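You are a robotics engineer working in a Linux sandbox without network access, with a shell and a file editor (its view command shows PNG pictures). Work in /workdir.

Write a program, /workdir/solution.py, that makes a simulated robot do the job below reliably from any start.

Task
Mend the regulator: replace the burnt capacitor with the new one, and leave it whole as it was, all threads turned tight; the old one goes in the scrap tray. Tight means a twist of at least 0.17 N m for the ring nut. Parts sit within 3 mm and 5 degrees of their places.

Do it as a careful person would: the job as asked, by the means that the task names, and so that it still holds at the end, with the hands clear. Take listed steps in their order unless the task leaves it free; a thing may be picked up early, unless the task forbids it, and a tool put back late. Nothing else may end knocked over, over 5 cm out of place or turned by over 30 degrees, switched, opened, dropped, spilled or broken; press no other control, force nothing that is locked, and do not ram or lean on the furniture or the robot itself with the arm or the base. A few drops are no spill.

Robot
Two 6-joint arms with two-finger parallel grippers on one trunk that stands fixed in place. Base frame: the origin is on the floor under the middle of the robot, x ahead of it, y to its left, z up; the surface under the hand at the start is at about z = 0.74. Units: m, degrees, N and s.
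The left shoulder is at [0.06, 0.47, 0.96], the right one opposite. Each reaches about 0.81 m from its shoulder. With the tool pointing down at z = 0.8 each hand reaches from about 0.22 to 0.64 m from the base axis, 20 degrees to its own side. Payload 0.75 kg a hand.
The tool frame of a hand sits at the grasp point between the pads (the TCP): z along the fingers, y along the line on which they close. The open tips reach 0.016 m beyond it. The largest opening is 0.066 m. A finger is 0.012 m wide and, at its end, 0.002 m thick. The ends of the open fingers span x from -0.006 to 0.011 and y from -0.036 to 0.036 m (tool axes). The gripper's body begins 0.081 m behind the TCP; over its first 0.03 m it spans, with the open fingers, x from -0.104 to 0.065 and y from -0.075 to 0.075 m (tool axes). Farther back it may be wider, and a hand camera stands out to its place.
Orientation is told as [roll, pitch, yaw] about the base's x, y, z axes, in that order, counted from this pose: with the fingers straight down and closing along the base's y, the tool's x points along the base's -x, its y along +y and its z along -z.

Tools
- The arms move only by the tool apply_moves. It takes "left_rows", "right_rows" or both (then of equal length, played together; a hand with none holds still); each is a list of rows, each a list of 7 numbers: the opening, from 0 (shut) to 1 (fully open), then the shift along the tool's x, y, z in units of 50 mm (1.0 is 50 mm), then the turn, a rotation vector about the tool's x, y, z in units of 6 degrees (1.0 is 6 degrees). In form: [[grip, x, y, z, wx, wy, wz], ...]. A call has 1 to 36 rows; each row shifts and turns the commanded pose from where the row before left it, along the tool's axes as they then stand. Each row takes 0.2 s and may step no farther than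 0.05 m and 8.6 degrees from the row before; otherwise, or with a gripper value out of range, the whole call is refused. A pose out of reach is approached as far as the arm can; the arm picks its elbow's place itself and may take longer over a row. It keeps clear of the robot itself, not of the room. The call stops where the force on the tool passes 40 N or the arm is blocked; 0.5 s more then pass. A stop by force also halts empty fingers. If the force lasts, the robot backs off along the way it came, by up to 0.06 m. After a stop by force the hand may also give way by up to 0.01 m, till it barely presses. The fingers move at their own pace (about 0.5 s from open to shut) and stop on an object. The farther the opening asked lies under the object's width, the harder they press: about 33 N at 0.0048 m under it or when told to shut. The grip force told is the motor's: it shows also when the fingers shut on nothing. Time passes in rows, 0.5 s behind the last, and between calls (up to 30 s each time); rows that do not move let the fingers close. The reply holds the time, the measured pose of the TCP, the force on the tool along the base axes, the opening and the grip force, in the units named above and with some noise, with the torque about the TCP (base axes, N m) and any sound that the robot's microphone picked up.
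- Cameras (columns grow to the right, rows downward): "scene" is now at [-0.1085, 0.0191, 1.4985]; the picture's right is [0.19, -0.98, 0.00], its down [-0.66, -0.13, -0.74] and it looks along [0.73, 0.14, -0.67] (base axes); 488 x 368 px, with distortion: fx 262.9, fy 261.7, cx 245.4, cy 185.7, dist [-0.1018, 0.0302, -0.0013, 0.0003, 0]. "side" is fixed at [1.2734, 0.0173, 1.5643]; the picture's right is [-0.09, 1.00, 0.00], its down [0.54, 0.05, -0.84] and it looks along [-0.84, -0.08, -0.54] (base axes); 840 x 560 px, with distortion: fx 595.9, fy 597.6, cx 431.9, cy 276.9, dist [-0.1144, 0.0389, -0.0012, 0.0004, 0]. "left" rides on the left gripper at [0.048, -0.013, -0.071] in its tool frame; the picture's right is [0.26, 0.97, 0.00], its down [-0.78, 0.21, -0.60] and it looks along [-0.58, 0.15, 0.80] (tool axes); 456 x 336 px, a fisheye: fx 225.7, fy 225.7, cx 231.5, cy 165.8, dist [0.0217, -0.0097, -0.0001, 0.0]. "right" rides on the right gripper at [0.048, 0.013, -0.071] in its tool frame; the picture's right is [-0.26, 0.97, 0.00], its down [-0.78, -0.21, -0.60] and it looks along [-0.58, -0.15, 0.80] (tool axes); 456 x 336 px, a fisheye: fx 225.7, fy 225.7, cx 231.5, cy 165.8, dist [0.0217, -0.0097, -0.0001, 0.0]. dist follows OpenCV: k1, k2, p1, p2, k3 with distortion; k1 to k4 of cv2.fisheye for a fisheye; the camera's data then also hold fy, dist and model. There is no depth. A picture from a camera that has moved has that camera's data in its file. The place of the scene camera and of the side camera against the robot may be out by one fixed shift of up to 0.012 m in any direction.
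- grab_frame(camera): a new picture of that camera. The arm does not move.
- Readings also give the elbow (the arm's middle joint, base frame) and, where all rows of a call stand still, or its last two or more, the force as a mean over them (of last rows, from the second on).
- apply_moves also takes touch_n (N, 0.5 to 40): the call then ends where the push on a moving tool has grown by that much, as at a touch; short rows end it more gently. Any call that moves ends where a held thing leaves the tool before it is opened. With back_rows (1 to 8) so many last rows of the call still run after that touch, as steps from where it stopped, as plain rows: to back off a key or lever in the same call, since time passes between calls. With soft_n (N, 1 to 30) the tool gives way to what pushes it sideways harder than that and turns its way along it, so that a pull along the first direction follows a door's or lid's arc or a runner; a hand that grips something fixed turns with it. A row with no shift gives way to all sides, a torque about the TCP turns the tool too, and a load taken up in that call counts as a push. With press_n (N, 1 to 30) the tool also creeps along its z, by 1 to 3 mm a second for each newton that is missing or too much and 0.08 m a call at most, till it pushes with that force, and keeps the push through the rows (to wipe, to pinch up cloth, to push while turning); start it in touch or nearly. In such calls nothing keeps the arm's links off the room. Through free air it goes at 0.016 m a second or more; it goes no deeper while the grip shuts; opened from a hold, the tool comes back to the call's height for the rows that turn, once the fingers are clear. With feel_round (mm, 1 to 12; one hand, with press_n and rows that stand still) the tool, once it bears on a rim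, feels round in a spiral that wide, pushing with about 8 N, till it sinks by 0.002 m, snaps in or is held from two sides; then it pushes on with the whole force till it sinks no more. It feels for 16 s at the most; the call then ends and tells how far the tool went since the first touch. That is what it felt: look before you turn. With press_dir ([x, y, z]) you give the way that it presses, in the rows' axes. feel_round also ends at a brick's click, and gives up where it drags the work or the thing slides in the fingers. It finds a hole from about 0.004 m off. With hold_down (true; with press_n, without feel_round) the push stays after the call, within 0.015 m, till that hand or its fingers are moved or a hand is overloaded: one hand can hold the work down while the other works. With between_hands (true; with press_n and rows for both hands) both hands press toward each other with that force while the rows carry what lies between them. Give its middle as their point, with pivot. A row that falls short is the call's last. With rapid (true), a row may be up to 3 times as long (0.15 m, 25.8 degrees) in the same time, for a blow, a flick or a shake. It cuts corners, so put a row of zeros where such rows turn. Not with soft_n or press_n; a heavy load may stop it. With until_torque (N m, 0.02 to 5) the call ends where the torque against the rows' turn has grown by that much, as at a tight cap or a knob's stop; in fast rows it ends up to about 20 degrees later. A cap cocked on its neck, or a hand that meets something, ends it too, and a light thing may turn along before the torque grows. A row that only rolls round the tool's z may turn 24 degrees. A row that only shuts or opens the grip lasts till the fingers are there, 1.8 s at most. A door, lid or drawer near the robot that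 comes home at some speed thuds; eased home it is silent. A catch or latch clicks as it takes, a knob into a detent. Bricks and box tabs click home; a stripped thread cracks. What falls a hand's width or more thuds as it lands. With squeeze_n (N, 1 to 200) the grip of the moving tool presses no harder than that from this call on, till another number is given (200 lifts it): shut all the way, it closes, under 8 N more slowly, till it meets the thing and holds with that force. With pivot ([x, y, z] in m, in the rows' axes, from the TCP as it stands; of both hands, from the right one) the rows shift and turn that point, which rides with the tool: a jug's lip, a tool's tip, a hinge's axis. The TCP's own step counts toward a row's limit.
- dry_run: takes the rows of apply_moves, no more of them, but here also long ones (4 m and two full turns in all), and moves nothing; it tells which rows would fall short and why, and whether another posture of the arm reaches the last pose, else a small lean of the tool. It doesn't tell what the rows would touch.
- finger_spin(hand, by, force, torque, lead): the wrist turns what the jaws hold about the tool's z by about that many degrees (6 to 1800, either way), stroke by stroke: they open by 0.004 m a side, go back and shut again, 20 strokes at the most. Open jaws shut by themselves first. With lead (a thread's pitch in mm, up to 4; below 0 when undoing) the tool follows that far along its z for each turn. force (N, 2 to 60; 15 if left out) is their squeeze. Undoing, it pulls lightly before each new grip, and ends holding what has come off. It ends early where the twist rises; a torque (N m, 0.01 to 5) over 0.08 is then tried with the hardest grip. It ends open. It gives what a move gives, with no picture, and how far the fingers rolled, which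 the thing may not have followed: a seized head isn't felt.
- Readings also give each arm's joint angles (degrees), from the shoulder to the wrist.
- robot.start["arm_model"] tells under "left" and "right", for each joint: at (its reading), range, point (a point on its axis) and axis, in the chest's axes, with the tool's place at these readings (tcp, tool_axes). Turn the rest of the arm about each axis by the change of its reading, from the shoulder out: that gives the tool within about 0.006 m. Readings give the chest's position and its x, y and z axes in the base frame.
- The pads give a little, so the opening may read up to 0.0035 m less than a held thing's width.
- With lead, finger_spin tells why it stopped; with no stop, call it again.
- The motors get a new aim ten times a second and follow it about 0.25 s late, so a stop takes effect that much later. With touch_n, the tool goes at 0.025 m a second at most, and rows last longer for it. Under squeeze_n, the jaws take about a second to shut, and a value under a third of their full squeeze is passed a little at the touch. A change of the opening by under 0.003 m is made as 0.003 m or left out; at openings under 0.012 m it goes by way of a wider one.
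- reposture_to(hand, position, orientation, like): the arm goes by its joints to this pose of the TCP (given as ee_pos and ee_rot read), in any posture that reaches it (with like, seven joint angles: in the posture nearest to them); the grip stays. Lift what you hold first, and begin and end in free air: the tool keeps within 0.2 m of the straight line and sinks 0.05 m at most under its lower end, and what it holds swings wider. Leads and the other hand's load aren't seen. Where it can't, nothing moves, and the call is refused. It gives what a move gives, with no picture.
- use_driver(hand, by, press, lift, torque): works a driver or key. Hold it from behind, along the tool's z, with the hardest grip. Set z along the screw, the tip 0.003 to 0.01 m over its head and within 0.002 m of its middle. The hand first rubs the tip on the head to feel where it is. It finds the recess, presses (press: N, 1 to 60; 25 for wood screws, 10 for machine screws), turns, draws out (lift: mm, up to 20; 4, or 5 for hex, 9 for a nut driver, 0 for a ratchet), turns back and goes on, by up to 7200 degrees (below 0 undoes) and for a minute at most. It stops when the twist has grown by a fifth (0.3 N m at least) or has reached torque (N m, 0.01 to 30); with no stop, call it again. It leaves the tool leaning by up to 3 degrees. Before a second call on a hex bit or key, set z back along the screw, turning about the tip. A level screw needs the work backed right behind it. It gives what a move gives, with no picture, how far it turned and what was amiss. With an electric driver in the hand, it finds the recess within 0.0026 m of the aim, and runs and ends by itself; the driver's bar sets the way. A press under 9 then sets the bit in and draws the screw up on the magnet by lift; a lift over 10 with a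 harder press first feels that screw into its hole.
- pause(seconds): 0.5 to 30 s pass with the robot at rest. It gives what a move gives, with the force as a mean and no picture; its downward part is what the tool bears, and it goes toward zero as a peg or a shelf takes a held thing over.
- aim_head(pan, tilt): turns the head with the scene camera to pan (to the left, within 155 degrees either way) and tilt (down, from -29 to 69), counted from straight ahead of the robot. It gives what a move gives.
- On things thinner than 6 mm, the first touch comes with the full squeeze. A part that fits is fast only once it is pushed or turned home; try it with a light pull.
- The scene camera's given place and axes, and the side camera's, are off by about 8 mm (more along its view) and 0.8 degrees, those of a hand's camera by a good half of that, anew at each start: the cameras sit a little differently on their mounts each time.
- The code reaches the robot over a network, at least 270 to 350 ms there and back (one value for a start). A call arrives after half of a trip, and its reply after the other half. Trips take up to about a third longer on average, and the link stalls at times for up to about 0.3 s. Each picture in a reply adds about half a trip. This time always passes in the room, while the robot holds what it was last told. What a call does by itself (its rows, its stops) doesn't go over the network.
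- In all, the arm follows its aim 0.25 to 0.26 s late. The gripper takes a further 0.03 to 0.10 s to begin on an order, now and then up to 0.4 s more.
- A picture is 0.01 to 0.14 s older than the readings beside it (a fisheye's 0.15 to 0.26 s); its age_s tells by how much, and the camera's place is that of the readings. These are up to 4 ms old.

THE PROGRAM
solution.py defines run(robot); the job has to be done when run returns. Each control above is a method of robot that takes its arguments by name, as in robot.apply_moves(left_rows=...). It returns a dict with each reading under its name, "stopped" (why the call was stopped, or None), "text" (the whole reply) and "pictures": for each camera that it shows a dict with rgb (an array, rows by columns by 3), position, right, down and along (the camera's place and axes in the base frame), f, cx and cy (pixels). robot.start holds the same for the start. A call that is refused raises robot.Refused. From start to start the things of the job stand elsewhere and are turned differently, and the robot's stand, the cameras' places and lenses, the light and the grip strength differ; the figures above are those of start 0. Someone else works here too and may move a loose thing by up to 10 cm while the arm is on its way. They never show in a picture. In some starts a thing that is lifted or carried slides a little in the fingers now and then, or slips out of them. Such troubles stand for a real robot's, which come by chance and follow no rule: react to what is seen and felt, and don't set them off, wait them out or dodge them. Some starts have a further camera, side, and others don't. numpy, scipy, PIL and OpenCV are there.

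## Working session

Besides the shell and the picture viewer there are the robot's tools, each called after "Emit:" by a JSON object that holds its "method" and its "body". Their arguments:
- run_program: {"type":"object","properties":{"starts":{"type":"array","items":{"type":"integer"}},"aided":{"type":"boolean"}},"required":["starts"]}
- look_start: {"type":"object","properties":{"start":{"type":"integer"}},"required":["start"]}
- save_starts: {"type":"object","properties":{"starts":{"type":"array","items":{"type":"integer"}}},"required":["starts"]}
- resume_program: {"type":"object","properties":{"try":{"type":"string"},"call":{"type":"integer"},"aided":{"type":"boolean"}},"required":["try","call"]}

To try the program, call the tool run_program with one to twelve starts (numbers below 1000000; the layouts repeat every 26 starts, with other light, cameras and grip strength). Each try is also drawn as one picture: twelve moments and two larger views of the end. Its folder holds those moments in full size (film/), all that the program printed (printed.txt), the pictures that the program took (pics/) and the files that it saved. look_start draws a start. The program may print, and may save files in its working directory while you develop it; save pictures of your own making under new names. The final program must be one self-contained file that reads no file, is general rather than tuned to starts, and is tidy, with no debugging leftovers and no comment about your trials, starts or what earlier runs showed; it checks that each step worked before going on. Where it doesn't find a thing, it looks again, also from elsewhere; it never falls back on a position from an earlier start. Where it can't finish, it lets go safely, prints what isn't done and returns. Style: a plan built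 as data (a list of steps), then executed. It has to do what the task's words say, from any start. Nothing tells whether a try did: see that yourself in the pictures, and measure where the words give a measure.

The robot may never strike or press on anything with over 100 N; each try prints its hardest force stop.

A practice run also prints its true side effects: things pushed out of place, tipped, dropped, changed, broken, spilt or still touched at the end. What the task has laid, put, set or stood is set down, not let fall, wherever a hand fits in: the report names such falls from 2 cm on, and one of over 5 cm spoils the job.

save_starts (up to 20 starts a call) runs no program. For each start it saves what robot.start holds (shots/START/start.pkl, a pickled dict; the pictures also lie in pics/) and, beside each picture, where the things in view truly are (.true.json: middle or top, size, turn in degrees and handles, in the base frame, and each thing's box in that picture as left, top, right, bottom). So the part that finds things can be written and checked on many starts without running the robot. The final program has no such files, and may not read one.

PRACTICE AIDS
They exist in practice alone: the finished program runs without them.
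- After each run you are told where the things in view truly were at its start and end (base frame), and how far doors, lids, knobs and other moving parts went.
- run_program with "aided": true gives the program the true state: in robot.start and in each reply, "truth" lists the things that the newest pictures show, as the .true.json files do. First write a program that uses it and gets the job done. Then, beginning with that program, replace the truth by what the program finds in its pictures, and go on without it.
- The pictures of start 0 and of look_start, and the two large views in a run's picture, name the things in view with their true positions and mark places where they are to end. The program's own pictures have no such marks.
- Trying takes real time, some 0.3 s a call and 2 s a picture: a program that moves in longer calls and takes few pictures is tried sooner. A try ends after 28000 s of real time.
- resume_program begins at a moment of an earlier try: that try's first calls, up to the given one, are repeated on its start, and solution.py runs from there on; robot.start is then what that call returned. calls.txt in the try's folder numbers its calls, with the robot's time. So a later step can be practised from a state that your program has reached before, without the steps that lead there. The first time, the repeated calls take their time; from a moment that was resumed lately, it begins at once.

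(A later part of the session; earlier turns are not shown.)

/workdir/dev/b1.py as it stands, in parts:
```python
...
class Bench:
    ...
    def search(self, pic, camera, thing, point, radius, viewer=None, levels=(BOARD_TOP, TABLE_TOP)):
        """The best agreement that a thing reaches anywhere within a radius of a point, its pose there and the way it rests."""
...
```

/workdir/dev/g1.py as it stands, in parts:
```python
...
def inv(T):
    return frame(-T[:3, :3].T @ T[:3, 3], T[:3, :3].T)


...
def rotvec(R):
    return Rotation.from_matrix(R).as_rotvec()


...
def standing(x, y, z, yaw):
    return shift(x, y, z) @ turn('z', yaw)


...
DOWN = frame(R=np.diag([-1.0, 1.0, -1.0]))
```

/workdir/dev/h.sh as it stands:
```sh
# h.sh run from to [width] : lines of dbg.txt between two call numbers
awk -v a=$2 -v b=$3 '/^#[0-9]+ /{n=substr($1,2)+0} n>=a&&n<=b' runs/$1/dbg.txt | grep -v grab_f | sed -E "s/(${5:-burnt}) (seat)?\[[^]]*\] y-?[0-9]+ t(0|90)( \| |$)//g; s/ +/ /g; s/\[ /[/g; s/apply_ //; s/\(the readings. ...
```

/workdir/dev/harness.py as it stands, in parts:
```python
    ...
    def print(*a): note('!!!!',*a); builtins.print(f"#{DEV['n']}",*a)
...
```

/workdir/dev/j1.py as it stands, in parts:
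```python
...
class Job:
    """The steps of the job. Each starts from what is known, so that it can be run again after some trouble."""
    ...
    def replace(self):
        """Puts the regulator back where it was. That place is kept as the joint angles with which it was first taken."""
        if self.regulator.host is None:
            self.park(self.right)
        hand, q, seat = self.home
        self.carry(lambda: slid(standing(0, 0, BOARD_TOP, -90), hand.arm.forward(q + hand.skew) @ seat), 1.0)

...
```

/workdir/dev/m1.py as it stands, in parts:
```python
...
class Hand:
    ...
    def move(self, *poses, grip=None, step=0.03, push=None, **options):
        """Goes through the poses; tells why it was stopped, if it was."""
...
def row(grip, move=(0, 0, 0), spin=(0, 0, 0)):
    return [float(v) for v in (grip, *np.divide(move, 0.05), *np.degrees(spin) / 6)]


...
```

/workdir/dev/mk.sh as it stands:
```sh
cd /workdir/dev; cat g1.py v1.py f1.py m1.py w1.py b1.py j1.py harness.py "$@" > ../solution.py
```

Emit:
{"method": "run_program", "body": {"starts": [49,50,51,52,53,54,55,56,57,58,59,60], "aided": true}}

```text
start 49: the program ran to its end; ended at 959 s after 505 calls; force stops 0; side effects: none; picture: runs/042_start49/film.png
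truly, at the start (base frame, m): regulator cover middle [0.442, 0.065, 0.79], turned -90.0 degrees; new capacitor middle [0.427, -0.075, 0.781], turned -90.0 degrees; speed knob middle [0.442, 0.035, 0.825], turned -90.0 degrees; scrap tray top [0.442, -0.17, 0.768], turned -90.0 degrees; scrap tray middle [0.442, -0.17, 0.776], turned -90.0 degrees; regulator base middle [0.442, 0.065, 0.795], turned -90.0 degrees; brown job board middle [0.527, 0.065, 0.755], turned -90.0 degrees
truly, at the end (base frame, m): regulator cover middle [0.443, 0.067, 0.79], turned -90.0 degrees; new capacitor middle [0.442, 0.088, 0.785], turned -90.0 degrees; speed knob middle [0.443, 0.036, 0.825], turned -90.0 degrees; burnt capacitor middle [0.444, -0.181, 0.777], turned -170.0 degrees; scrap tray top [0.442, -0.17, 0.768], turned -90.0 degrees; scrap tray middle [0.442, -0.17, 0.776], turned -90.0 degrees; regulator base middle [0.443, 0.066, 0.795], turned -90.0 degrees
#505 The regulator is mended.

start 50: the program ran to its end; ended at 878 s after 483 calls; force stops 0; side effects: none; picture: runs/042_start50/film.png
truly, at the start (base frame, m): regulator cover middle [0.442, 0.115, 0.79], turned -90.0 degrees; new capacitor middle [0.427, -0.025, 0.781], turned -90.0 degrees; ring nut middle [0.442, 0.085, 0.81], turned -90.0 degrees; speed knob middle [0.442, 0.085, 0.825], turned -90.0 degrees; scrap tray top [0.442, -0.12, 0.768], turned -90.0 degrees; regulator base middle [0.442, 0.115, 0.795], turned -90.0 degrees; scrap tray middle [0.442, -0.12, 0.776], turned -90.0 degrees; brown job board middle [0.527, 0.115, 0.755], turned -90.0 degrees; leaflet middle [0.797, 0.115, 0.873], turned -90.0 degrees
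truly, at the end (base frame, m): regulator cover middle [0.441, 0.115, 0.79], turned -90.0 degrees; new capacitor middle [0.44, 0.137, 0.785], turned -90.0 degrees; speed knob middle [0.44, 0.085, 0.825], turned -91.0 degrees; burnt capacitor middle [0.434, -0.118, 0.777], turned -123.0 degrees; scrap tray top [0.442, -0.12, 0.768], turned -90.0 degrees; scrap tray middle [0.442, -0.12, 0.776], turned -90.0 degrees; regulator base middle [0.441, 0.115, 0.795], turned -90.0 degrees; brown job board middle [0.527, 0.115, 0.755], turned -90.0 degrees
#483 The regulator is mended.

start 51: the program ran to its end; ended at 1024 s after 596 calls; force stops 0; side effects: regulator base was pushed out of place; picture: runs/042_start51/film.png
truly, at the start (base frame, m): regulator cover middle [0.442, 0.115, 0.79], turned -90.0 degrees; new capacitor middle [0.427, -0.025, 0.781], turned -90.0 degrees; ring nut middle [0.442, 0.085, 0.81], turned -90.0 degrees; speed knob middle [0.442, 0.085, 0.825], turned -90.0 degrees; scrap tray top [0.442, -0.12, 0.768], turned -90.0 degrees; regulator base middle [0.442, 0.115, 0.795], turned -90.0 degrees; scrap tray middle [0.442, -0.12, 0.776], turned -90.0 degrees; brown job board middle [0.527, 0.115, 0.755], turned -90.0 degrees
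truly, at the end (base frame, m): regulator cover middle [0.311, -0.024, 0.766], turned -93.0 degrees; new capacitor middle [0.312, -0.002, 0.761], turned -93.0 degrees; ring nut middle [0.309, -0.054, 0.786], turned -10.0 degrees; speed knob middle [0.225, -0.099, 0.748], turned -89.0 degrees; burnt capacitor middle [0.431, -0.129, 0.777], turned 141.0 degrees; scrap tray top [0.442, -0.12, 0.768], turned -90.0 degrees; scrap tray middle [0.442, -0.12, 0.776], turned -90.0 degrees; regulator base middle [0.311, -0.024, 0.771], turned -93.0 degrees; brown job board middle [0.527, 0.115, 0.755], turned -90.0 degrees
#451 refit knob: the knob has been moved
#466 refit knob: the fingers missed the knob
#482 refit knob: the fingers missed the knob
#498 refit knob: the fingers missed the knob
#514 refit knob: the fingers missed the knob
#530 refit knob: the fingers missed the knob
#546 refit knob: the fingers missed the knob
#562 refit knob: the fingers missed the knob
#578 refit knob: the fingers missed the knob
#594 refit knob: the fingers missed the knob
#596 Not done: refit knob, replace, withdraw

start 52: the program ran to its end; ended at 1004 s after 498 calls; force stops 0; side effects: none; picture: runs/042_start52/film.png
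truly, at the start (base frame, m): regulator cover middle [0.442, 0.215, 0.79], turned -90.0 degrees; new capacitor middle [0.427, 0.075, 0.781], turned -90.0 degrees; ring nut middle [0.442, 0.185, 0.81], turned -90.0 degrees; speed knob middle [0.442, 0.185, 0.825], turned -90.0 degrees; scrap tray top [0.442, -0.02, 0.768], turned -90.0 degrees; scrap tray middle [0.442, -0.02, 0.776], turned -90.0 degrees; regulator base middle [0.442, 0.215, 0.795], turned -90.0 degrees; brown job board middle [0.527, 0.215, 0.755], turned -90.0 degrees
truly, at the end (base frame, m): regulator cover middle [0.442, 0.216, 0.79], turned -90.0 degrees; new capacitor middle [0.442, 0.238, 0.785], turned -90.0 degrees; ring nut middle [0.442, 0.186, 0.81], turned 24.0 degrees; speed knob middle [0.442, 0.186, 0.825], turned -90.0 degrees; burnt capacitor middle [0.428, -0.036, 0.777], turned 121.0 degrees; scrap tray top [0.442, -0.02, 0.768], turned -90.0 degrees; regulator base middle [0.442, 0.216, 0.795], turned -90.0 degrees; brown job board middle [0.527, 0.215, 0.755], turned -90.0 degrees; scrap tray middle [0.442, -0.02, 0.776], turned -90.0 degrees
#268 refit cover: the cover has been moved
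#498 The regulator is mended.

start 53: the program ran to its end; ended at 625 s after 290 calls; force stops 0; side effects: regulator base was pushed out of place; picture: runs/042_start53/film.png
truly, at the start (base frame, m): regulator cover middle [0.442, 0.015, 0.79], turned -90.0 degrees; new capacitor middle [0.427, -0.125, 0.781], turned -90.0 degrees; ring nut middle [0.442, -0.015, 0.81], turned -90.0 degrees; speed knob middle [0.442, -0.015, 0.825], turned -90.0 degrees; scrap tray top [0.442, -0.22, 0.768], turned -90.0 degrees; regulator base middle [0.442, 0.015, 0.795], turned -90.0 degrees; brown job board middle [0.527, 0.015, 0.755], turned -90.0 degrees; scrap tray middle [0.442, -0.22, 0.776], turned -90.0 degrees
truly, at the end (base frame, m): regulator cover middle [0.297, -0.296, 0.755], turned -90.0 degrees; new capacitor middle [0.427, -0.125, 0.781], turned -90.0 degrees; ring nut middle [0.299, -0.196, 0.744], turned -51.0 degrees; speed knob middle [0.297, -0.143, 0.748], turned -91.0 degrees; burnt capacitor middle [0.434, -0.214, 0.777], turned -113.0 degrees; scrap tray top [0.442, -0.22, 0.768], turned -90.0 degrees; scrap tray middle [0.442, -0.22, 0.776], turned -90.0 degrees; regulator base middle [0.317, -0.029, 0.771], turned -90.0 degrees
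#242 refit new capacitor: the new capacitor is not where it was
#248 refit new capacitor: the new capacitor is not where it was
#254 refit new capacitor: the new capacitor is not where it was
#260 refit new capacitor: the new capacitor is not where it was
#266 refit new capacitor: the new capacitor is not where it was
#270 refit new capacitor: the new capacitor is not where it was
#274 refit new capacitor: the new capacitor is not where it was
#278 refit new capacitor: the new capacitor is not where it was
#284 refit new capacitor: the new capacitor is not where it was
#288 refit new capacitor: the new capacitor is not where it was
#290 Not done: refit new capacitor, refit cover, refit nut, fasten, refit knob, replace, withdraw

start 54: the program ran to its end; ended at 899 s after 489 calls; force stops 0; side effects: none; picture: runs/042_start54/film.png
truly, at the start (base frame, m): regulator cover middle [0.492, 0.165, 0.79], turned -90.0 degrees; new capacitor middle [0.477, 0.025, 0.781], turned -90.0 degrees; ring nut middle [0.492, 0.135, 0.81], turned -90.0 degrees; speed knob middle [0.492, 0.135, 0.825], turned -90.0 degrees; scrap tray top [0.492, -0.07, 0.768], turned -90.0 degrees; scrap tray middle [0.492, -0.07, 0.776], turned -90.0 degrees; regulator base middle [0.492, 0.165, 0.795], turned -90.0 degrees; brown job board middle [0.577, 0.165, 0.755], turned -90.0 degrees
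truly, at the end (base frame, m): regulator cover middle [0.49, 0.167, 0.79], turned -90.0 degrees; new capacitor middle [0.49, 0.189, 0.785], turned -90.0 degrees; ring nut middle [0.489, 0.137, 0.81], turned 25.0 degrees; speed knob middle [0.489, 0.137, 0.825], turned -91.0 degrees; burnt capacitor middle [0.481, -0.087, 0.777], turned -57.0 degrees; scrap tray top [0.492, -0.07, 0.768], turned -90.0 degrees; regulator base middle [0.49, 0.167, 0.795], turned -90.0 degrees; scrap tray middle [0.492, -0.07, 0.776], turned -90.0 degrees; brown job board middle [0.577, 0.165, 0.755], turned -90.0 degrees
#489 The regulator is mended.

start 55: the program ran to its end; ended at 985 s after 505 calls; force stops 0; side effects: none; picture: runs/042_start55/film.png
truly, at the start (base frame, m): regulator cover middle [0.492, 0.115, 0.79], turned -90.0 degrees; new capacitor middle [0.477, -0.025, 0.781], turned -90.0 degrees; ring nut middle [0.492, 0.085, 0.81], turned -90.0 degrees; speed knob middle [0.492, 0.085, 0.825], turned -90.0 degrees; scrap tray top [0.492, -0.12, 0.768], turned -90.0 degrees; regulator base middle [0.492, 0.115, 0.795], turned -90.0 degrees; scrap tray middle [0.492, -0.12, 0.776], turned -90.0 degrees; brown job board middle [0.577, 0.115, 0.755], turned -90.0 degrees
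truly, at the end (base frame, m): regulator cover middle [0.493, 0.115, 0.79], turned -90.0 degrees; new capacitor middle [0.492, 0.137, 0.785], turned -90.0 degrees; ring nut middle [0.492, 0.085, 0.81], turned -6.0 degrees; speed knob middle [0.492, 0.085, 0.825], turned -91.0 degrees; burnt capacitor middle [0.481, -0.14, 0.777], turned -52.0 degrees; scrap tray top [0.492, -0.12, 0.768], turned -90.0 degrees; scrap tray middle [0.492, -0.12, 0.776], turned -90.0 degrees; regulator base middle [0.492, 0.115, 0.795], turned -90.0 degrees; brown job board middle [0.577, 0.115, 0.755], turned -90.0 degrees
#263 refit new capacitor: the new capacitor does not go home
#316 refit nut: the nut has been moved
#505 The regulator is mended.

start 56: the program ran to its end; ended at 942 s after 490 calls; force stops 0; side effects: none; picture: runs/042_start56/film.png
truly, at the start (base frame, m): regulator cover middle [0.442, 0.115, 0.79], turned -90.0 degrees; new capacitor middle [0.427, -0.025, 0.781], turned -90.0 degrees; ring nut middle [0.442, 0.085, 0.81], turned -90.0 degrees; speed knob middle [0.442, 0.085, 0.825], turned -90.0 degrees; scrap tray top [0.442, -0.12, 0.768], turned -90.0 degrees; scrap tray middle [0.442, -0.12, 0.776], turned -90.0 degrees; regulator base middle [0.442, 0.115, 0.795], turned -90.0 degrees; brown job board middle [0.527, 0.115, 0.755], turned -90.0 degrees
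truly, at the end (base frame, m): regulator cover middle [0.442, 0.116, 0.79], turned -90.0 degrees; new capacitor middle [0.441, 0.138, 0.785], turned -90.0 degrees; speed knob middle [0.442, 0.086, 0.825], turned -91.0 degrees; burnt capacitor middle [0.431, -0.14, 0.777], turned -41.0 degrees; scrap tray top [0.442, -0.12, 0.768], turned -90.0 degrees; scrap tray middle [0.442, -0.12, 0.776], turned -90.0 degrees; regulator base middle [0.442, 0.116, 0.795], turned -90.0 degrees; brown job board middle [0.527, 0.115, 0.755], turned -90.0 degrees
#490 The regulator is mended.

start 57: the program ran to its end; ended at 805 s after 501 calls; force stops 0; side effects: regulator base was pushed out of place; picture: runs/042_start57/film.png
truly, at the start (base frame, m): regulator cover middle [0.492, 0.165, 0.79], turned -90.0 degrees; new capacitor middle [0.477, 0.025, 0.781], turned -90.0 degrees; ring nut middle [0.492, 0.135, 0.81], turned -90.0 degrees; speed knob middle [0.492, 0.135, 0.825], turned -90.0 degrees; scrap tray top [0.492, -0.07, 0.768], turned -90.0 degrees; scrap tray middle [0.492, -0.07, 0.776], turned -90.0 degrees; regulator base middle [0.492, 0.165, 0.795], turned -90.0 degrees; brown job board middle [0.577, 0.165, 0.755], turned -90.0 degrees
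truly, at the end (base frame, m): regulator cover middle [0.234, -0.315, 0.755], turned -90.0 degrees; new capacitor middle [0.312, -0.008, 0.761], turned -94.0 degrees; ring nut middle [0.3, -0.2, 0.744], turned -38.0 degrees; speed knob middle [0.299, -0.144, 0.748], turned -91.0 degrees; burnt capacitor middle [0.48, -0.092, 0.777], turned -50.0 degrees; scrap tray top [0.492, -0.07, 0.768], turned -90.0 degrees; regulator base middle [0.31, -0.03, 0.771], turned -94.0 degrees; scrap tray middle [0.492, -0.07, 0.776], turned -90.0 degrees; brown job board middle [0.577, 0.165, 0.755], turned -90.0 degrees
#264 refit cover: the cover has been moved
#289 refit cover: the fingers missed the cover
#314 refit cover: the fingers missed the cover
#341 refit cover: the fingers missed the cover
#367 refit cover: the fingers missed the cover
#393 refit cover: the fingers missed the cover
#419 refit cover: the fingers missed the cover
#445 refit cover: the fingers missed the cover
#471 refit cover: the fingers missed the cover
#497 refit cover: the fingers missed the cover
#501 Not done: refit cover, refit nut, fasten, refit knob, replace, withdraw

start 58: the program ran to its end; ended at 947 s after 502 calls; force stops 0; side effects: none; picture: runs/042_start58/film.png
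truly, at the start (base frame, m): regulator cover middle [0.542, 0.215, 0.79], turned -90.0 degrees; new capacitor middle [0.527, 0.075, 0.781], turned -90.0 degrees; ring nut middle [0.542, 0.185, 0.81], turned -90.0 degrees; speed knob middle [0.542, 0.185, 0.825], turned -90.0 degrees; scrap tray top [0.542, -0.02, 0.768], turned -90.0 degrees; scrap tray middle [0.542, -0.02, 0.776], turned -90.0 degrees; regulator base middle [0.542, 0.215, 0.795], turned -90.0 degrees; brown job board middle [0.627, 0.215, 0.755], turned -90.0 degrees
truly, at the end (base frame, m): regulator cover middle [0.543, 0.215, 0.79], turned -90.0 degrees; new capacitor middle [0.543, 0.237, 0.785], turned -90.0 degrees; ring nut middle [0.543, 0.185, 0.81], turned 119.0 degrees; speed knob middle [0.543, 0.185, 0.825], turned -90.0 degrees; burnt capacitor middle [0.542, -0.016, 0.777], turned -135.0 degrees; scrap tray top [0.542, -0.02, 0.768], turned -90.0 degrees; regulator base middle [0.543, 0.215, 0.795], turned -90.0 degrees; brown job board middle [0.627, 0.215, 0.755], turned -90.0 degrees; scrap tray middle [0.542, -0.02, 0.776], turned -90.0 degrees
#502 The regulator is mended.

start 59: the program ran to its end; ended at 937 s after 485 calls; force stops 0; side effects: none; picture: runs/042_start59/film.png
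truly, at the start (base frame, m): regulator cover middle [0.442, 0.165, 0.79], turned -90.0 degrees; new capacitor middle [0.427, 0.025, 0.781], turned -90.0 degrees; ring nut middle [0.442, 0.135, 0.81], turned -90.0 degrees; speed knob middle [0.442, 0.135, 0.825], turned -90.0 degrees; scrap tray top [0.442, -0.07, 0.768], turned -90.0 degrees; scrap tray middle [0.442, -0.07, 0.776], turned -90.0 degrees; regulator base middle [0.442, 0.165, 0.795], turned -90.0 degrees; brown job board middle [0.527, 0.165, 0.755], turned -90.0 degrees
truly, at the end (base frame, m): regulator cover middle [0.441, 0.166, 0.79], turned -91.0 degrees; new capacitor middle [0.441, 0.188, 0.785], turned -91.0 degrees; speed knob middle [0.441, 0.136, 0.825], turned -92.0 degrees; burnt capacitor middle [0.437, -0.058, 0.777], turned -127.0 degrees; scrap tray top [0.442, -0.07, 0.768], turned -90.0 degrees; regulator base middle [0.441, 0.166, 0.795], turned -91.0 degrees; scrap tray middle [0.442, -0.07, 0.776], turned -90.0 degrees; brown job board middle [0.527, 0.165, 0.755], turned -90.0 degrees
#263 refit cover: the cover has been moved
#485 The regulator is mended.

start 60: the program ran to its end; ended at 945 s after 496 calls; force stops 0; side effects: none; picture: runs/042_start60/film.png
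truly, at the start (base frame, m): regulator cover middle [0.542, 0.165, 0.79], turned -90.0 degrees; new capacitor middle [0.527, 0.025, 0.781], turned -90.0 degrees; speed knob middle [0.542, 0.135, 0.825], turned -90.0 degrees; scrap tray top [0.542, -0.07, 0.768], turned -90.0 degrees; regulator base middle [0.542, 0.165, 0.795], turned -90.0 degrees; scrap tray middle [0.542, -0.07, 0.776], turned -90.0 degrees; brown job board middle [0.627, 0.165, 0.755], turned -90.0 degrees
truly, at the end (base frame, m): regulator cover middle [0.542, 0.167, 0.79], turned -90.0 degrees; new capacitor middle [0.542, 0.189, 0.785], turned -90.0 degrees; speed knob middle [0.542, 0.137, 0.825], turned -90.0 degrees; burnt capacitor middle [0.542, -0.072, 0.777], turned -148.0 degrees; scrap tray top [0.542, -0.07, 0.768], turned -90.0 degrees; regulator base middle [0.542, 0.167, 0.795], turned -90.0 degrees; scrap tray middle [0.542, -0.07, 0.776], turned -90.0 degrees
#496 The regulator is mended.
```

```bash
cd /workdir; sh dev/h.sh 042_start51 447 470 230 'cover|burnt|nut|new c'; echo; sh dev/h.sh 042_start57 262 292 230 'knob|burnt|nut|new c'
```

```text
#447 t=823.5 R8 [308.7 -55.2 848.4][0.2 -0.2 -0.3] F[0.8 1.1 -7.3] T[32 -11 -4] w37.5 g0 
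== checkpoint 447 fasten
===== refit ('knob',)
#448 t=825.5 L6 [307.3 34.8 817.5][0.1 47.4 91.7] F[6.7 -7.4 -8.9] T[-18 18 -4] w0.0 g26 
#449 t=831.2 L20 [298.1 380.5 979.1][-0.9 0.5 44.8] F[0.9 -1. -6.3] T[-20 -18 3] w66.0 g0 
#450 t=836.8 R23 [297.2 -160.4 827.5][0. 15.6 -90.6] F[1. 1.3 4.9] T[-21 25 9] w66.0 g0 
 T: knob [225 -99 740] y-89 t0 | regul [311 -24 740] y-93 t0
 search knob [220.2 -100.8 740. ][0. 0. -90.7] 0.78 3.2s
 look right knob True {'board': 0.46, 'tray': 0.4, 'knob': 0.78} eps [0.1 -0.6 0.3 -0. -0. -0.1] rel [42.4 78.1 0.4 0.1 -0. 0.4] err [-4.8 -1.8 -1.8]
!!!! refit knob: the knob has been moved
== checkpoint 451 trouble
#452 t=843.4 R9 [222.6 -117.5 825. ][0.3 14.9 -90.7] F[1.1 2.4 4.6] T[-30 13 10] w66.0 g0 
 T: knob [225 -99 740] y-89 t0 | regul [311 -24 740] y-93 t0
 look right knob True {'board': 0.9, 'tray': 0.46, 'knob': 0.86} eps [-0.5 0.1 0.3 0. 0. 0. ] rel [-0.8 -0.7 -0. -0.1 0. -0.2] err [-5. -2. -1.5]
#454 t=845.3 R5 [221.7 -115.1 817.2][-0.1 14.9 -90.8] F[-4. -7.4 2.5] T[-30 13 14] w66.0 g0 ["right hand out of reach, approached as far as the arm can: row 2 (row 2: the arm would meet the robot's body; short by 0.014 m and 0.0 d
 T: knob [225 -99 740] y-89 t0 | regul [311 -24 740] y-93 t0
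 look right knob True {'board': 0.94, 'knob': 0.85} eps [-0.3 0.1 0.3 0.1 0.1 0. ] rel [-0.2 0.1 0.1 -0. 0. -0.3] err [-4.9 -2.1 -1.2]
#456 t=847.1 R9 [222.7 -113. 817.9][0.3 15.4 -90.9] F[-3.3 -5.2 0.8] T[30 -14 -9] w48.0 g0 ["right hand out of reach, approached as far as the arm can: row 2 (row 2: the arm would meet the robot's body; short by 0.01 m and 0.0 deg
#457 t=848.5 R9 [220.7 -112.6 805.5][0.1 14.8 -90.6] F[0.4 -1.3 4.7] T[-22 15 5] w48.0 g0 ["right hand out of reach, approached as far as the arm can: row 3 (row 3: the arm would meet the robot's body; short by 0.011 m and 0.0 deg
#458 t=849.7 R8 [221.1 -112.9 802.2][0.1 14.7 -90.6] F[-1.8 -1.8 4.7] T[-29 19 10] w48.0 g0 ["right hand out of reach, approached as far as the arm can: row 2 (row 2: the arm would meet the robot's body; short by 0.006 m and 0.0 d
#459 t=850.9 R8 [221.1 -112.9 802.1][0.1 14.7 -90.6] F[-1.9 -1.2 5.1] T[-26 13 14] w48.0 g0 ["right hand out of reach, approached as far as the arm can: row 2 (row 2: the arm would meet the robot's body; short by 0.008 m and 0.0 d
#460 t=852.1 R8 [221. -112.9 802. ][0.1 14.7 -90.6] F[-0.9 -2.4 4. ] T[-23 12 10] w48.0 g0 ["right hand out of reach, approached as far as the arm can: row 2 (row 2: the arm would meet the robot's body; short by 0.008 m and 0.0 de
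#461 t=853.3 R8 [221. -112.9 801.9][0.1 14.7 -90.6] F[-1.5 -1.7 3.8] T[-22 11 6] w48.0 g0 ["right hand out of reach, approached as far as the arm can: row 2 (row 2: the arm would meet the robot's body; short by 0.008 m and 0.0 deg
#462 t=854.5 R8 [220.6 -113.2 801.2][0. 14.6 -90.6] F[-0.5 -3.7 4.2] T[-22 15 8] w48.0 g0 ["right hand out of reach, approached as far as the arm can: row 2 (row 2: the arm would meet the robot's body; short by 0.009 m and 0.0 deg
#463 t=855.7 R8 [220.6 -113.1 801.2][0. 14.6 -90.6] F[-1.5 -3.4 3. ] T[-21 15 6] w48.0 g0 ["right hand out of reach, approached as far as the arm can: row 2 (row 2: the arm would meet the robot's body; short by 0.009 m and 0.0 deg
#464 t=856.9 R8 [220.6 -113. 801.1][0. 14.6 -90.6] F[-1.3 -2.6 4.1] T[-17 12 3] w48.0 g0 ["right hand out of reach, approached as far as the arm can: row 2 (row 2: the arm would meet the robot's body; short by 0.009 m and 0.0 degr
#465 t=858.1 R8 [220.6 -113. 801.1][0. 14.6 -90.6] F[-0.9 -2.6 3.2] T[-15 8 5] w48.0 g0 ["right hand out of reach, approached as far as the arm can: row 2 (row 2: the arm would meet the robot's body; short by 0.009 m and 0.0 degre
#466 t=859.3 R1 [220.6 -111.8 801.1][0.1 14.9 -90.5] F[-0.5 -3.5 0.7] T[14 -1 -5] w0.0 g24 
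!!!! refit knob: the fingers missed the knob
== checkpoint 466 trouble
#467 t=861.3 R6 [220.6 -111.7 824. ][0.1 15.2 -90.6] F[1.3 0.1 -7.9] T[26 -9 -11] w0.0 g23 
#468 t=862.9 R4 [218.6 -117.1 826.4][0.1 15. -90.5] F[4.7 9.3 -4. ] T[-17 11 1] w66.0 g0 
 T: knob [225 -99 740] y-89 t0 | regul [311 -24 740] y-93 t0
 look right knob True {'board': 0.9, 'tray': 0.57, 'knob': 0.89} eps [-0.3 0. 0.5 0. -0. 0. ] rel [-0. 0.2 0.3 0.1 -0. 0.4] err [-5.1 -2.2 -1.6]
#470 t=864.8 R5 [220. -114.6 818. ][0.1 15.1 -90.3] F[-3.7 -8. 3.4] T[-24 18 8] w66.0 g0 ["right hand out of reach, approached as far as the arm can: row 2 (row 2: the arm would meet the robot's body; short by 0.012 m and 0.0 degr

#262 t=487.5 L8 [311. 2.8 827.1][-0.4 34.2 84.7] F[0.6 0.1 -8.6] T[-14 -16 24] w49.0 g0 
== checkpoint 262 refitnew 
===== refit ('cover',)
#263 t=491.4 R15 [298.2 -301.9 839.6][-0.4 -0.3 -89.7] F[-0.5 0.1 3.4] T[7 -12 0] w65.9 g0 
 T: cover [234 -315 740] y-90 t0 | new c seat[0 0 -1] y0 t1 | regul [310 -30 740] y-94 t0
 search cover [231.5 -315.4 740. ][0. 0. -89.5] 0.6 10.3s
 look right cover True {'cover': 0.6} eps [-0. -0. 0.2 -0. 0. 0. ] rel [-15. 66.2 0.2 -0.1 -0.2 -0.5] err [-2.5 -0.3 0.5]
!!!! refit cover: the cover has been moved
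== checkpoint 264 trouble
#265 t=505.0 R9 [231.9 -315.4 843.7][0.7 0.6 -89.3] F[7.8 5.5 -3.7] T[-15 8 8] w65.9 g0 
 T: cover [234 -315 740] y-90 t0 | new c seat[0 0 -1] y0 t1 | regul [310 -30 740] y-94 t0
 look right cover True {'cover': 0.85} eps [-0.1 -0. 0.4 -0.1 0. 0. ] rel [0. -0.2 0.3 0. -0.1 0. ] err [-2.3 -0.3 0.5]
#267 t=507.0 R5 [230.2 -315.8 808.5][-0. -0.1 -89.5] F[2.4 0.9 6. ] T[-24 20 9] w65.9 g0 ["right hand out of reach, approached as far as the arm can: row 3 (row 3: the arm would meet the robot's body; short by 0.015 m and 0.0 degr
 T: cover [234 -315 740] y-90 t0 | new c seat[0 0 -1] y0 t1 | regul [310 -30 740] y-94 t0
 look right cover True {'cover': 0.87} eps [0.1 -0. 0.4 -0.1 -0. 0. ] rel [0.1 0.3 0.1 0. -0.1 0. ] err [-2.4 -0.3 0.5]
#269 t=508.8 R4 [229.9 -316.2 808. ][-0.1 -0.2 -89.6] F[0.5 0.6 5. ] T[2 4 -2] w65.9 g0 ["right hand out of reach, approached as far as the arm can: row 2 (row 2: the arm would meet the robot's body; short by 0.016 m and 0.0 degre
#270 t=510.1 R4 [229.6 -316.5 807.5][-0.2 -0.3 -89.6] F[-0.6 -0.1 5.1] T[-7 8 -2] w65.9 g0 ["right hand out of reach, approached as far as the arm can: row 2 (row 2: the arm would meet the robot's body; short by 0.015 m and 0.0 de
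#271 t=511.3 R4 [229.5 -316.5 807.3][-0.2 -0.4 -89.6] F[0. 0.3 3.5] T[-10 13 -3] w65.9 g0 ["right hand out of reach, approached as far as the arm can: row 2 (row 2: the arm would meet the robot's body; short by 0.015 m and 0.0 deg
#272 t=512.5 R4 [229.4 -316.7 807.2][-0.2 -0.4 -89.6] F[0.8 1.2 1.8] T[-5 4 -3] w65.9 g0 ["right hand out of reach, approached as far as the arm can: row 2 (row 2: the arm would meet the robot's body; short by 0.015 m and 0.0 degr
#273 t=513.7 R4 [229.2 -316.8 807.2][-0.3 -0.4 -89.6] F[0.7 0.4 2.8] T[-2 2 -4] w65.9 g0 ["right hand out of reach, approached as far as the arm can: row 2 (row 2: the arm would meet the robot's body; short by 0.014 m and 0.0 degr
#274 t=515.0 R4 [229.1 -316.9 807.1][-0.3 -0.4 -89.6] F[0.4 0.8 1.8] T[-1 5 2] w65.9 g0 ["right hand out of reach, approached as far as the arm can: row 2 (row 2: the arm would meet the robot's body; short by 0.014 m and 0.0 degre
#275 t=516.2 R4 [229. -317. 807.][-0.3 -0.4 -89.6] F[0.3 0.6 1.9] T[-3 1 -4] w65.9 g0 ["right hand out of reach, approached as far as the arm can: row 2 (row 2: the arm would meet the robot's body; short by 0.015 m and 0.0 degrees
#276 t=517.4 R4 [228.8 -317.3 806.9][-0.3 -0.5 -89.6] F[0.5 1.5 1.4] T[-4 5 -3] w65.9 g0 ["right hand out of reach, approached as far as the arm can: row 2 (row 2: the arm would meet the robot's body; short by 0.014 m and 0.0 degr
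#277 t=518.6 R4 [228.7 -317.4 806.8][-0.3 -0.5 -89.6] F[0. 0.7 1.9] T[-3 3 -6] w65.9 g0 ["right hand out of reach, approached as far as the arm can: row 2 (row 2: the arm would meet the robot's body; short by 0.014 m and 1.0 degre
#278 t=519.9 R4 [228.6 -317.5 806.7][-0.3 -0.5 -89.6] F[-0.1 0.7 1.9] T[-2 5 -5] w65.9 g0 ["right hand out of reach, approached as far as the arm can: row 2 (row 2: the arm would meet the robot's body; short by 0.014 m and 1.0 deg
#279 t=521.1 R7 [228.6 -317.5 806.7][-0.3 -0.5 -89.6] F[-0.4 -0.3 2. ] T[-6 3 -4] w65.9 g0 ["right hand out of reach, approached as far as the arm can: row 2 (row 2: the arm would meet the robot's body; short by 0.009 m and 0.0 de
#280 t=522.3 R7 [228.5 -317.6 806.7][-0.3 -0.5 -89.6] F[0.7 -0.3 1.4] T[-3 0 -4] w65.9 g0 ["right hand out of reach, approached as far as the arm can: row 2 (row 2: the arm would meet the robot's body; short by 0.009 m and 0.0 deg
#281 t=523.5 R7 [228.5 -317.7 806.6][-0.3 -0.5 -89.6] F[-1. 0.7 0.9] T[-1 3 -2] w65.9 g0 ["right hand out of reach, approached as far as the arm can: row 2 (row 2: the arm would meet the robot's body; short by 0.009 m and 0.0 degr
#282 t=524.8 R7 [228.4 -317.7 806.6][-0.4 -0.5 -89.6] F[-0.1 1.3 1.6] T[-3 3 -5] w65.9 g0 ["right hand out of reach, approached as far as the arm can: row 2 (row 2: the arm would meet the robot's body; short by 0.009 m and 0.0 deg
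#283 t=526.0 R7 [228.4 -317.8 806.5][-0.4 -0.5 -89.6] F[-0.6 0.2 1.4] T[0 1 -5] w65.9 g0 ["right hand out of reach, approached as far as the arm can: row 2 (row 2: the arm would meet the robot's body; short by 0.009 m and 0.0 degr
#284 t=527.5 R7 [228.3 -317.8 806.5][-0.4 -0.5 -89.6] F[-0.9 0.2 0.5] T[-3 0 -4] w65.9 g0 ["right hand out of reach, approached as far as the arm can: row 2 (row 2: the arm would meet the robot's body; short by 0.008 m and 0.0 deg
#285 t=528.7 R7 [228.3 -317.8 806.5][-0.4 -0.5 -89.6] F[-0.4 0. 2.1] T[1 0 -2] w65.9 g0 ["right hand out of reach, approached as far as the arm can: row 2 (row 2: the arm would meet the robot's body; short by 0.009 m and 0.0 degre
#286 t=529.9 R7 [228.4 -318. 806.5][-0.4 -0.5 -89.6] F[-0.3 0.7 1.9] T[0 0 0] w65.9 g0 ["right hand out of reach, approached as far as the arm can: row 2 (row 2: the arm would meet the robot's body; short by 0.009 m and 0.0 degree
#287 t=531.1 R7 [228.4 -318. 806.4][-0.4 -0.5 -89.6] F[-0.6 0.3 1.1] T[-1 2 -1] w65.9 g0 ["right hand out of reach, approached as far as the arm can: row 2 (row 2: the arm would meet the robot's body; short by 0.009 m and 0.0 degr
#288 t=532.4 R7 [228.4 -318. 806.4][-0.4 -0.5 -89.6] F[-0.1 -0.2 2.1] T[0 3 -4] w65.9 g0 ["right hand out of reach, approached as far as the arm can: row 2 (row 2: the arm would meet the robot's body; short by 0.009 m and 0.0 degr
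#289 t=533.8 R1 [227.9 -318.7 806. ][-0.7 -0.7 -89.5] F[0.5 1.2 1.1] T[-25 17 4] w0.0 g26 
!!!! refit cover: the fingers missed the cover
== checkpoint 289 trouble
#290 t=535.8 R6 [230.5 -316.7 831. ][-0.2 -0.3 -90. ] F[-0.8 -0.1 -10.1] T[21 -20 3] w0.0 g26 
#291 t=537.5 R4 [230.4 -316.7 842.9][0.2 0.2 -89.2] F[-1.9 1.1 -9.5] T[13 -28 2] w65.9 g0 
 T: cover [234 -315 740] y-90 t0 | new c seat[0 0 -1] y0 t1 | regul [310 -30 740] y-94 t0
 look right cover True {'cover': 0.88} eps [-0. 0.1 0.5 -0.1 0. 0. ] rel [-0.4 -0.2 0. -0. 0.1 0. ] err [-2.3 -0.4 0.5]
```

```bash
cd /workdir; sh dev/h.sh 042_start53 0 8 250 'cover|knob|nut'; sh dev/h.sh 042_start53 236 256 250 'cover|knob|burnt|nut'
```

```text
===== survey ()
#1 t=1.9 R6 [293.6 -194.8 1122.3][-0.6 0.9 0.2] F[-7.8 -8.4 -9.3] T[20 -14 1] w65.9 g0 
#2 t=5.8 R15 [299.6 -321. 981.5][0.4 0.1 -45. ] F[7.4 4.6 3.5] T[-5 26 0] w65.9 g0 
#3 t=7.8 L6 [383.3 164.4 1003.5][0.5 0.6 -0.1] F[0.3 -1.8 -6.1] T[-19 -25 1] w65.9 g0 
#4 t=11.7 L15 [299.2 378.4 981.7][-0.9 -0.1 44.6] F[6.6 -2.8 1.7] T[12 0 -5] w65.9 g0 
#5 aim_he t=13.2 pan=12 tilt=50 
 T: new c [427 -125 766] y-90 t0 | regul [442 15 764] y-90 t0
 search board [540. 10.4 740. ][0. 0. -90.4] 0.65 0.3s
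 search regulator [460. 7.5 764. ][0. 0. -91.3] 0.66 1.4s
 search tray [461.7 -230.1 764. ][0. 0. -91.8] 0.7 0.2s
 search new capacitor [453.8 -138.8 764. ][0. 0. -95.] 0.72 lying 0.9s
== checkpoint 6 survey
===== bring ()
#7 t=21.2 L19 [463.6 34.4 888.8][-0.1 24.2 88.6] F[-14.9 13. -0.9] T[-10 -27 8] w65.9 g0 
 T: new c [427 -125 766] y-90 t0 | regul [442 15 764] y-90 t0
 search regulator [441.7 12.8 764. ][0. 0. -90.2] 0.79 3.9s
 look left regulator True {'board': 0.58, 'regul': 0.79} eps [0.1 -0.1 -0. 0. 0. -0. ] rel [5.9 18.6 -1.5 0.1 0.3 -1. ] err [1.2 -0.4 -0.2]
#236 t=440.5 R1 [429. -242.4 801.6][0.8 33.1 -99.4] F[3.2 2.1 -1.9] T[6 18 22] w34.9 g33 
#237 t=441.7 R1 [430. -242.8 801.5][0.9 33. -99.8] F[6.2 1.7 -4.3] T[14 15 11] w48.9 g0 
#238 t=443.9 R7 [431.2 -242.4 831.5][0.7 32.9 -100. ] F[-0.9 0.7 -9. ] T[1 -20 -21] w48.9 g0 
== checkpoint 238 removeburn
===== refit ('new capacitor',)
#239 t=447.7 L6 [319.9 31.2 785.2][0.2 47.3 90.3] F[7.7 -8.2 -10.1] T[-22 20 -10] w0.0 g26 
#240 t=453.1 L21 [297.4 378.6 980.1][-0.8 0.2 44.5] F[1.4 -0.8 -7.2] T[-16 -27 1] w65.9 g0 
#241 t=456.6 R13 [436.2 -138.2 847.1][-0.2 -0.6 -94.7] F[-12.2 -10.1 0.8] T[23 -11 -4] w65.8 g0 
 T: new c [427 -125 766] y-90 t0 | regul [317 -29 740] y-90 t0
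 search new capacitor None 0.0 1.4s
 look right new capacitor False {'tray': 0.73, 'regul': 0.6, 'cover': 0.39, 'knob': 0.77} eps [-0.3 0.9 0.8 -0.3 -0.1 0.1] rel [0.6 -0.9 2.1 0.1 -0.3 -0.3] err [11.4 -27.8 -4. ]
!!!! refit new capacitor: the new capacitor is not where it was
== checkpoint 242 trouble
#243 t=466.0 R31 [416.4 -171.3 869.9][0.1 0. 39.8] F[10.2 8.8 -4.9] T[22 -10 -7] w65.8 g0 
 T: new c [427 -125 766] y-90 t0 | regul [317 -29 740] y-90 t0
 search new capacitor None 0.0 2.2s
 look right new capacitor False {'tray': 0.63, 'regul': 0.69} eps [0.4 0.3 2.4 -0.3 -0. 0.2] rel [1.9 0.7 -0.5 0.1 -0. -0. ] err [11.4 -27.9 -4. ]
#245 t=472.1 R11 [299.9 -178.1 909.9][-0.2 -0.2 39.8] F[8.8 9.9 -1.9] T[6 7 -2] w65.8 g0 
 T: new c [427 -125 766] y-90 t0 | regul [317 -29 740] y-90 t0
 search new capacitor None 0.0 0.9s
 look right new capacitor True {'board': 0.55, 'tray': 0.54, 'regul': 0.65, 'cover': 0.69, 'nut': 0.81, 'knob': 0.84, 'new c': 0.41} eps [-0.5 0.7 0.6 -0.2 0.2 -0.1] rel [-1.8 -4. -0.6 -3.3 0.1 0.3] err [12.8 -19.8 -1.6]
#247 t=481.5 R29 [439.5 -129.7 849.1][-0.6 -0.4 -91.7] F[-11.8 -11.4 0.3] T[8 -29 2] w65.8 g0 
 T: new c [427 -125 766] y-90 t0 | regul [317 -29 740] y-90 t0
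 search new capacitor None 0.0 1.3s
 look right new capacitor False {'tray': 0.73, 'regul': 0.58, 'cover': 0.37, 'knob': 0.77} eps [-0.6 0.5 0.3 -0.2 -0.1 0.1] rel [0.1 0. -0.1 0.2 -0.1 -0.3] err [12.8 -19.8 -1.6]
!!!! refit new capacitor: the new capacitor is not where it was
== checkpoint 248 trouble
#249 t=490.8 R31 [416.1 -165.2 869.4][-0. 0. 40.] F[12.5 10.6 -2.1] T[-18 11 1] w65.8 g0 
 T: new c [427 -125 766] y-90 t0 | regul [317 -29 740] y-90 t0
 search new capacitor None 0.0 2.3s
 look right new capacitor True {'tray': 0.62, 'regul': 0.7, 'new c': 0.39} eps [0.2 0.3 1.8 -0.3 -0.1 0.1] rel [1.7 4.4 -0.2 -2.4 -0.1 -0.1] err [8.4 -18.8 0.3]
#251 t=496.1 R6 [418.2 -166.2 897.4][-0.1 -0.1 40.6] F[1. 0.4 -8.5] T[10 -26 2] w65.8 g0 
#252 t=501.1 R21 [297.9 -319.7 982.9][0.5 -0.1 -44.9] F[9. 6. 0.7] T[3 -26 3] w65.8 g0 
#253 t=508.3 L32 [437.2 -74.3 824. ][-0.5 -54.3 -88.8] F[-12.1 11.9 4.9] T[6 -18 21] w65.9 g0 
 T: new c [427 -125 766] y-90 t0 | regul [317 -29 740] y-90 t0
 search new capacitor None 0.0 1.2s
 look left new capacitor False {'board': 0.38, 'tray': 0.84, 'nut': 0.8, 'knob': 0.8} eps [0.2 0.4 0.6 -0.1 0.1 0.1] rel [0.2 -0.1 1.4 0.1 -0.1 0.4] err [8.2 -19. 0.3]
!!!! refit new capacitor: the new capacitor is not where it was
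== checkpoint 254 trouble
#255 t=515.0 L19 [333.6 25.2 872.5][0.3 -0.6 -58.8] F[7. -11.6 -4.4] T[6 13 0] w65.9 g0 
 T: new c [427 -125 766] y-90 t0 | regul [317 -29 740] y-90 t0
 search new capacitor None 0.0 0.8s
 look left new capacitor False {'board': 0.58, 'tray': 0.48, 'regul': 0.57} eps [0.1 -0.1 -0.4 0.2 0.1 0.1] rel [-0.9 0.6 -0.3 -0.1 0.3 0. ] err [8.1 -18.8 0.3]
```

```bash
cd /workdir; python - <<'E'
import re,glob
for f in sorted(glob.glob('runs/0[234]*/dbg.txt')):
    L=open(f).read().split('\n')
    for i,l in enumerate(L):
        m=re.match(r'!!!! .*: the (.*) has been moved',l)
        if m:
            n=m[1][:5]; ps=[]
            for x in L[:i]:
                k=re.search(n+r' \[(.*?)\] (y\S+ t\S+)',x) if ' T: ' in x else None
                if k and (not ps or ps[-1]!=(k[1],k[2])): ps.append((k[1],k[2]))
            print(f[5:16],n,ps[-2:])
E
cat > dev/x5.py <<'E'
def run(robot):
    job=Job(robot); h=job.right
    h.move(standing(.36,-.25,.9,-45)@DOWN)
    def ok(p,show=False):
        s=inv(h.read)@p
        r=robot.dry_run(right_rows=[row(1,s[:3,3],rotvec(s[:3,:3]))])
        if show: builtins.print(r['text'], {k:v for k,v in r.items() if k not in('text','pictures')})
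        return 'short' not in r['text'].replace('no row falls short','').replace('none falls short',''), r['text']
    ok(standing(.33,-.3,.77,-90)@DOWN,True); ok(standing(.22,-.3,.77,-90)@DOWN,True)
E
sh dev/mk.sh x5.py
```

```text
029_start1/ knob [(' 298 -142  740', 'y-91 t0'), (' 223 -108  740', 'y-75 t0')]
030_start0/ cover [(' 297 -296  740', 'y-90 t0'), (' 245 -295  740', 'y-90 t0')]
030_start4/ knob [(' 291 -148  740', 'y-91 t0'), (' 258 -236  740', 'y-92 t0')]
031_start15 new c [('477 -25 766', 'y-90 t0'), ('485  69 764', 'y-90 t90')]
031_start20 new c [('427 -25 766', 'y-90 t0'), ('421  47 764', 'y88 t90')]
031_start5/ new c [('477  25 766', 'y-90 t0'), ('493 108 764', 'y-34 t90')]
032_start15 new c [('477 -25 766', 'y-90 t0'), ('468  75 764', 'y-87 t90')]
032_start24 cover [(' 295 -300  740', 'y-90 t0'), (' 239 -376  740', 'y-89 t0')]
034_start36 nut [(' 296 -198  740', 'y-54 t0'), (' 246 -141  740', 'y-52 t0')]
041_start43 new c [('427 -25 766', 'y-90 t0'), ('434  44 764', 'y-68 t90')]
042_start51 knob [(' 302 -141  740', 'y-90 t0'), ('225 -99 740', 'y-89 t0')]
042_start52 cover [(' 299 -294  740', 'y-90 t0'), (' 288 -365  740', 'y-90 t0')]
042_start55 nut [(' 298 -198  740', 'y-63 t0'), (' 330 -238  740', 'y-66 t0')]
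042_start57 cover [(' 302 -299  740', 'y-90 t0'), (' 234 -315  740', 'y-90 t0')]
042_start59 cover [(' 307 -292  740', 'y-88 t0'), (' 246 -272  740', 'y-86 t0')]
```

Emit:
{"method": "run_program", "body": {"starts": [5], "aided": true}}

```text
start 5: the program ran to its end; ended at 4 s after 3 calls; force stops 0; side effects: none; picture: runs/043_start5/film.png
truly, at the start (base frame, m): regulator cover middle [0.492, 0.165, 0.79], turned -90.0 degrees; new capacitor middle [0.477, 0.025, 0.781], turned -90.0 degrees; speed knob middle [0.492, 0.135, 0.825], turned -90.0 degrees; scrap tray top [0.492, -0.07, 0.768], turned -90.0 degrees; scrap tray middle [0.492, -0.07, 0.776], turned -90.0 degrees; regulator base middle [0.492, 0.165, 0.795], turned -90.0 degrees; brown job board middle [0.577, 0.165, 0.755], turned -90.0 degrees
truly, at the end (base frame, m): regulator cover middle [0.492, 0.165, 0.79], turned -90.0 degrees; new capacitor middle [0.477, 0.025, 0.781], turned -90.0 degrees; speed knob middle [0.492, 0.135, 0.825], turned -90.0 degrees; scrap tray top [0.492, -0.07, 0.768], turned -90.0 degrees; scrap tray middle [0.492, -0.07, 0.776], turned -90.0 degrees; regulator base middle [0.492, 0.165, 0.795], turned -90.0 degrees; brown job board middle [0.577, 0.165, 0.755], turned -90.0 degrees; blue work shorts middle [0.74, -0.347, 0.744], its own corners (two of the hem, then the upper outer ends) [[0.504, -0.163, 0.742], [0.503, -0.174, 0.748], [0.981, -0.292, 0.747], [0.981, -0.288, 0.738]], the middle of its top edge [0.98, -0.487, 0.74], 53% lying open
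lt': 0, 'foot_top_z': [0.764, 0.789]}, {'name': 'regulator base', 'centre': [0.492, 0.165, 0.795], 'size': [0.12, 0.058, 0.062], 'yaw': -90.0, 'tilt': 0, 'foot_top_z': [0.764, 0.826]}, {'name': 'brown job board', 'centre': [0.577, 0.165, 0.755], 'size': [0.6, 0.32, 0.031], 'yaw': -90.0, 'tilt': 0, 'foot_top_z': [0.74, 0.771]}, {'name': 'blue work shorts', 'centre': [0.74, -0.347, 0.744], 'corners': [[0.504, -0.455, 0.742], [0.98, -0.487, 0.74], [0.981, -0.288, 0.738], [0.504, -0.163, 0.742]], 'top_z': 0.753, 'own_corners': [[0.504, -0.163, 0.742], [0.503, -0.174, 0.748], [0.981, -0.292, 0.747], [0.981, -0.288, 0.738]], 'lies_open': 0.53, 'neck': [0.98, -0.487, 0.74]}]}
right hand would fall short: row 1 (row 1: the arm would meet the robot's body; short by 0.024 m and 6.0 degrees; no clear posture reaches the last pose from here; it does with the tool turned by [0.0, 30.0, 0.0] degrees about the base axes) {'stopped': None, 'right hand would fall short': "row 1 (row 1: the arm would meet the robot's body; short by 0.024 m and 6.0 degrees; no clear posture reaches the last pose from here; it does with the tool turned by [0.0, 30.0, 0.0] degrees about the base axes)", 'truth': [{'name': 'regulator cover', 'centre': [0.492, 0.165, 0.79], 'size': [0.12, 0.058, 0.031], 'yaw': -90.0, 'tilt': 0, 'foot_top_z': [0.775, 0.806]}, {'name': 'new capacitor', 'centre': [0.477, 0.025, 0.781], 'size': [0.018, 0.036, 0.031], 'yaw': -90.0, 'tilt': 0, 'foot_top_z': [0.766, 0.797]}, {'name': 'speed knob', 'centre': [0.492, 0.135, 0.825], 'size': [0.03, 0.03, 0.016], 'yaw': -90.0, 'tilt': 0, 'foot_top_z': [0.817, 0.833]}, {'name': 'scrap tray', 'top': [0.492, -0.07, 0.768], 'size': [0.104, 0.084], 'yaw': -90.0}, {'name': 'scrap tray', 'centre': [0.492, -0.07, 0.776], 'size': [0.11, 0.09, 0.025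], 'yaw': -90.0, 'tilt': 0, 'foot_top_z': [0.764, 0.789]}, {'name': 'regulator base', 'centre': [0.492, 0.165, 0.795], 'size': [0.12, 0.058, 0.062], 'yaw': -90.0, 'tilt': 0, 'foot_top_z': [0.764, 0.826]}, {'name': 'brown job board', 'centre': [0.577, 0.165, 0.755], 'size': [0.6, 0.32, 0.031], 'yaw': -90.0, 'tilt': 0, 'foot_top_z': [0.74, 0.771]}, {'name': 'blue work shorts', 'centre': [0.74, -0.347, 0.744], 'corners': [[0.504, -0.455, 0.742], [0.98, -0.487, 0.74], [0.981, -0.288, 0.738], [0.504, -0.163, 0.742]], 'top_z': 0.753, 'own_corners': [[0.504, -0.163, 0.742], [0.503, -0.174, 0.748], [0.981, -0.292, 0.747], [0.981, -0.288, 0.738]], 'lies_open': 0.53, 'neck': [0.98, -0.487, 0.74]}]}
```

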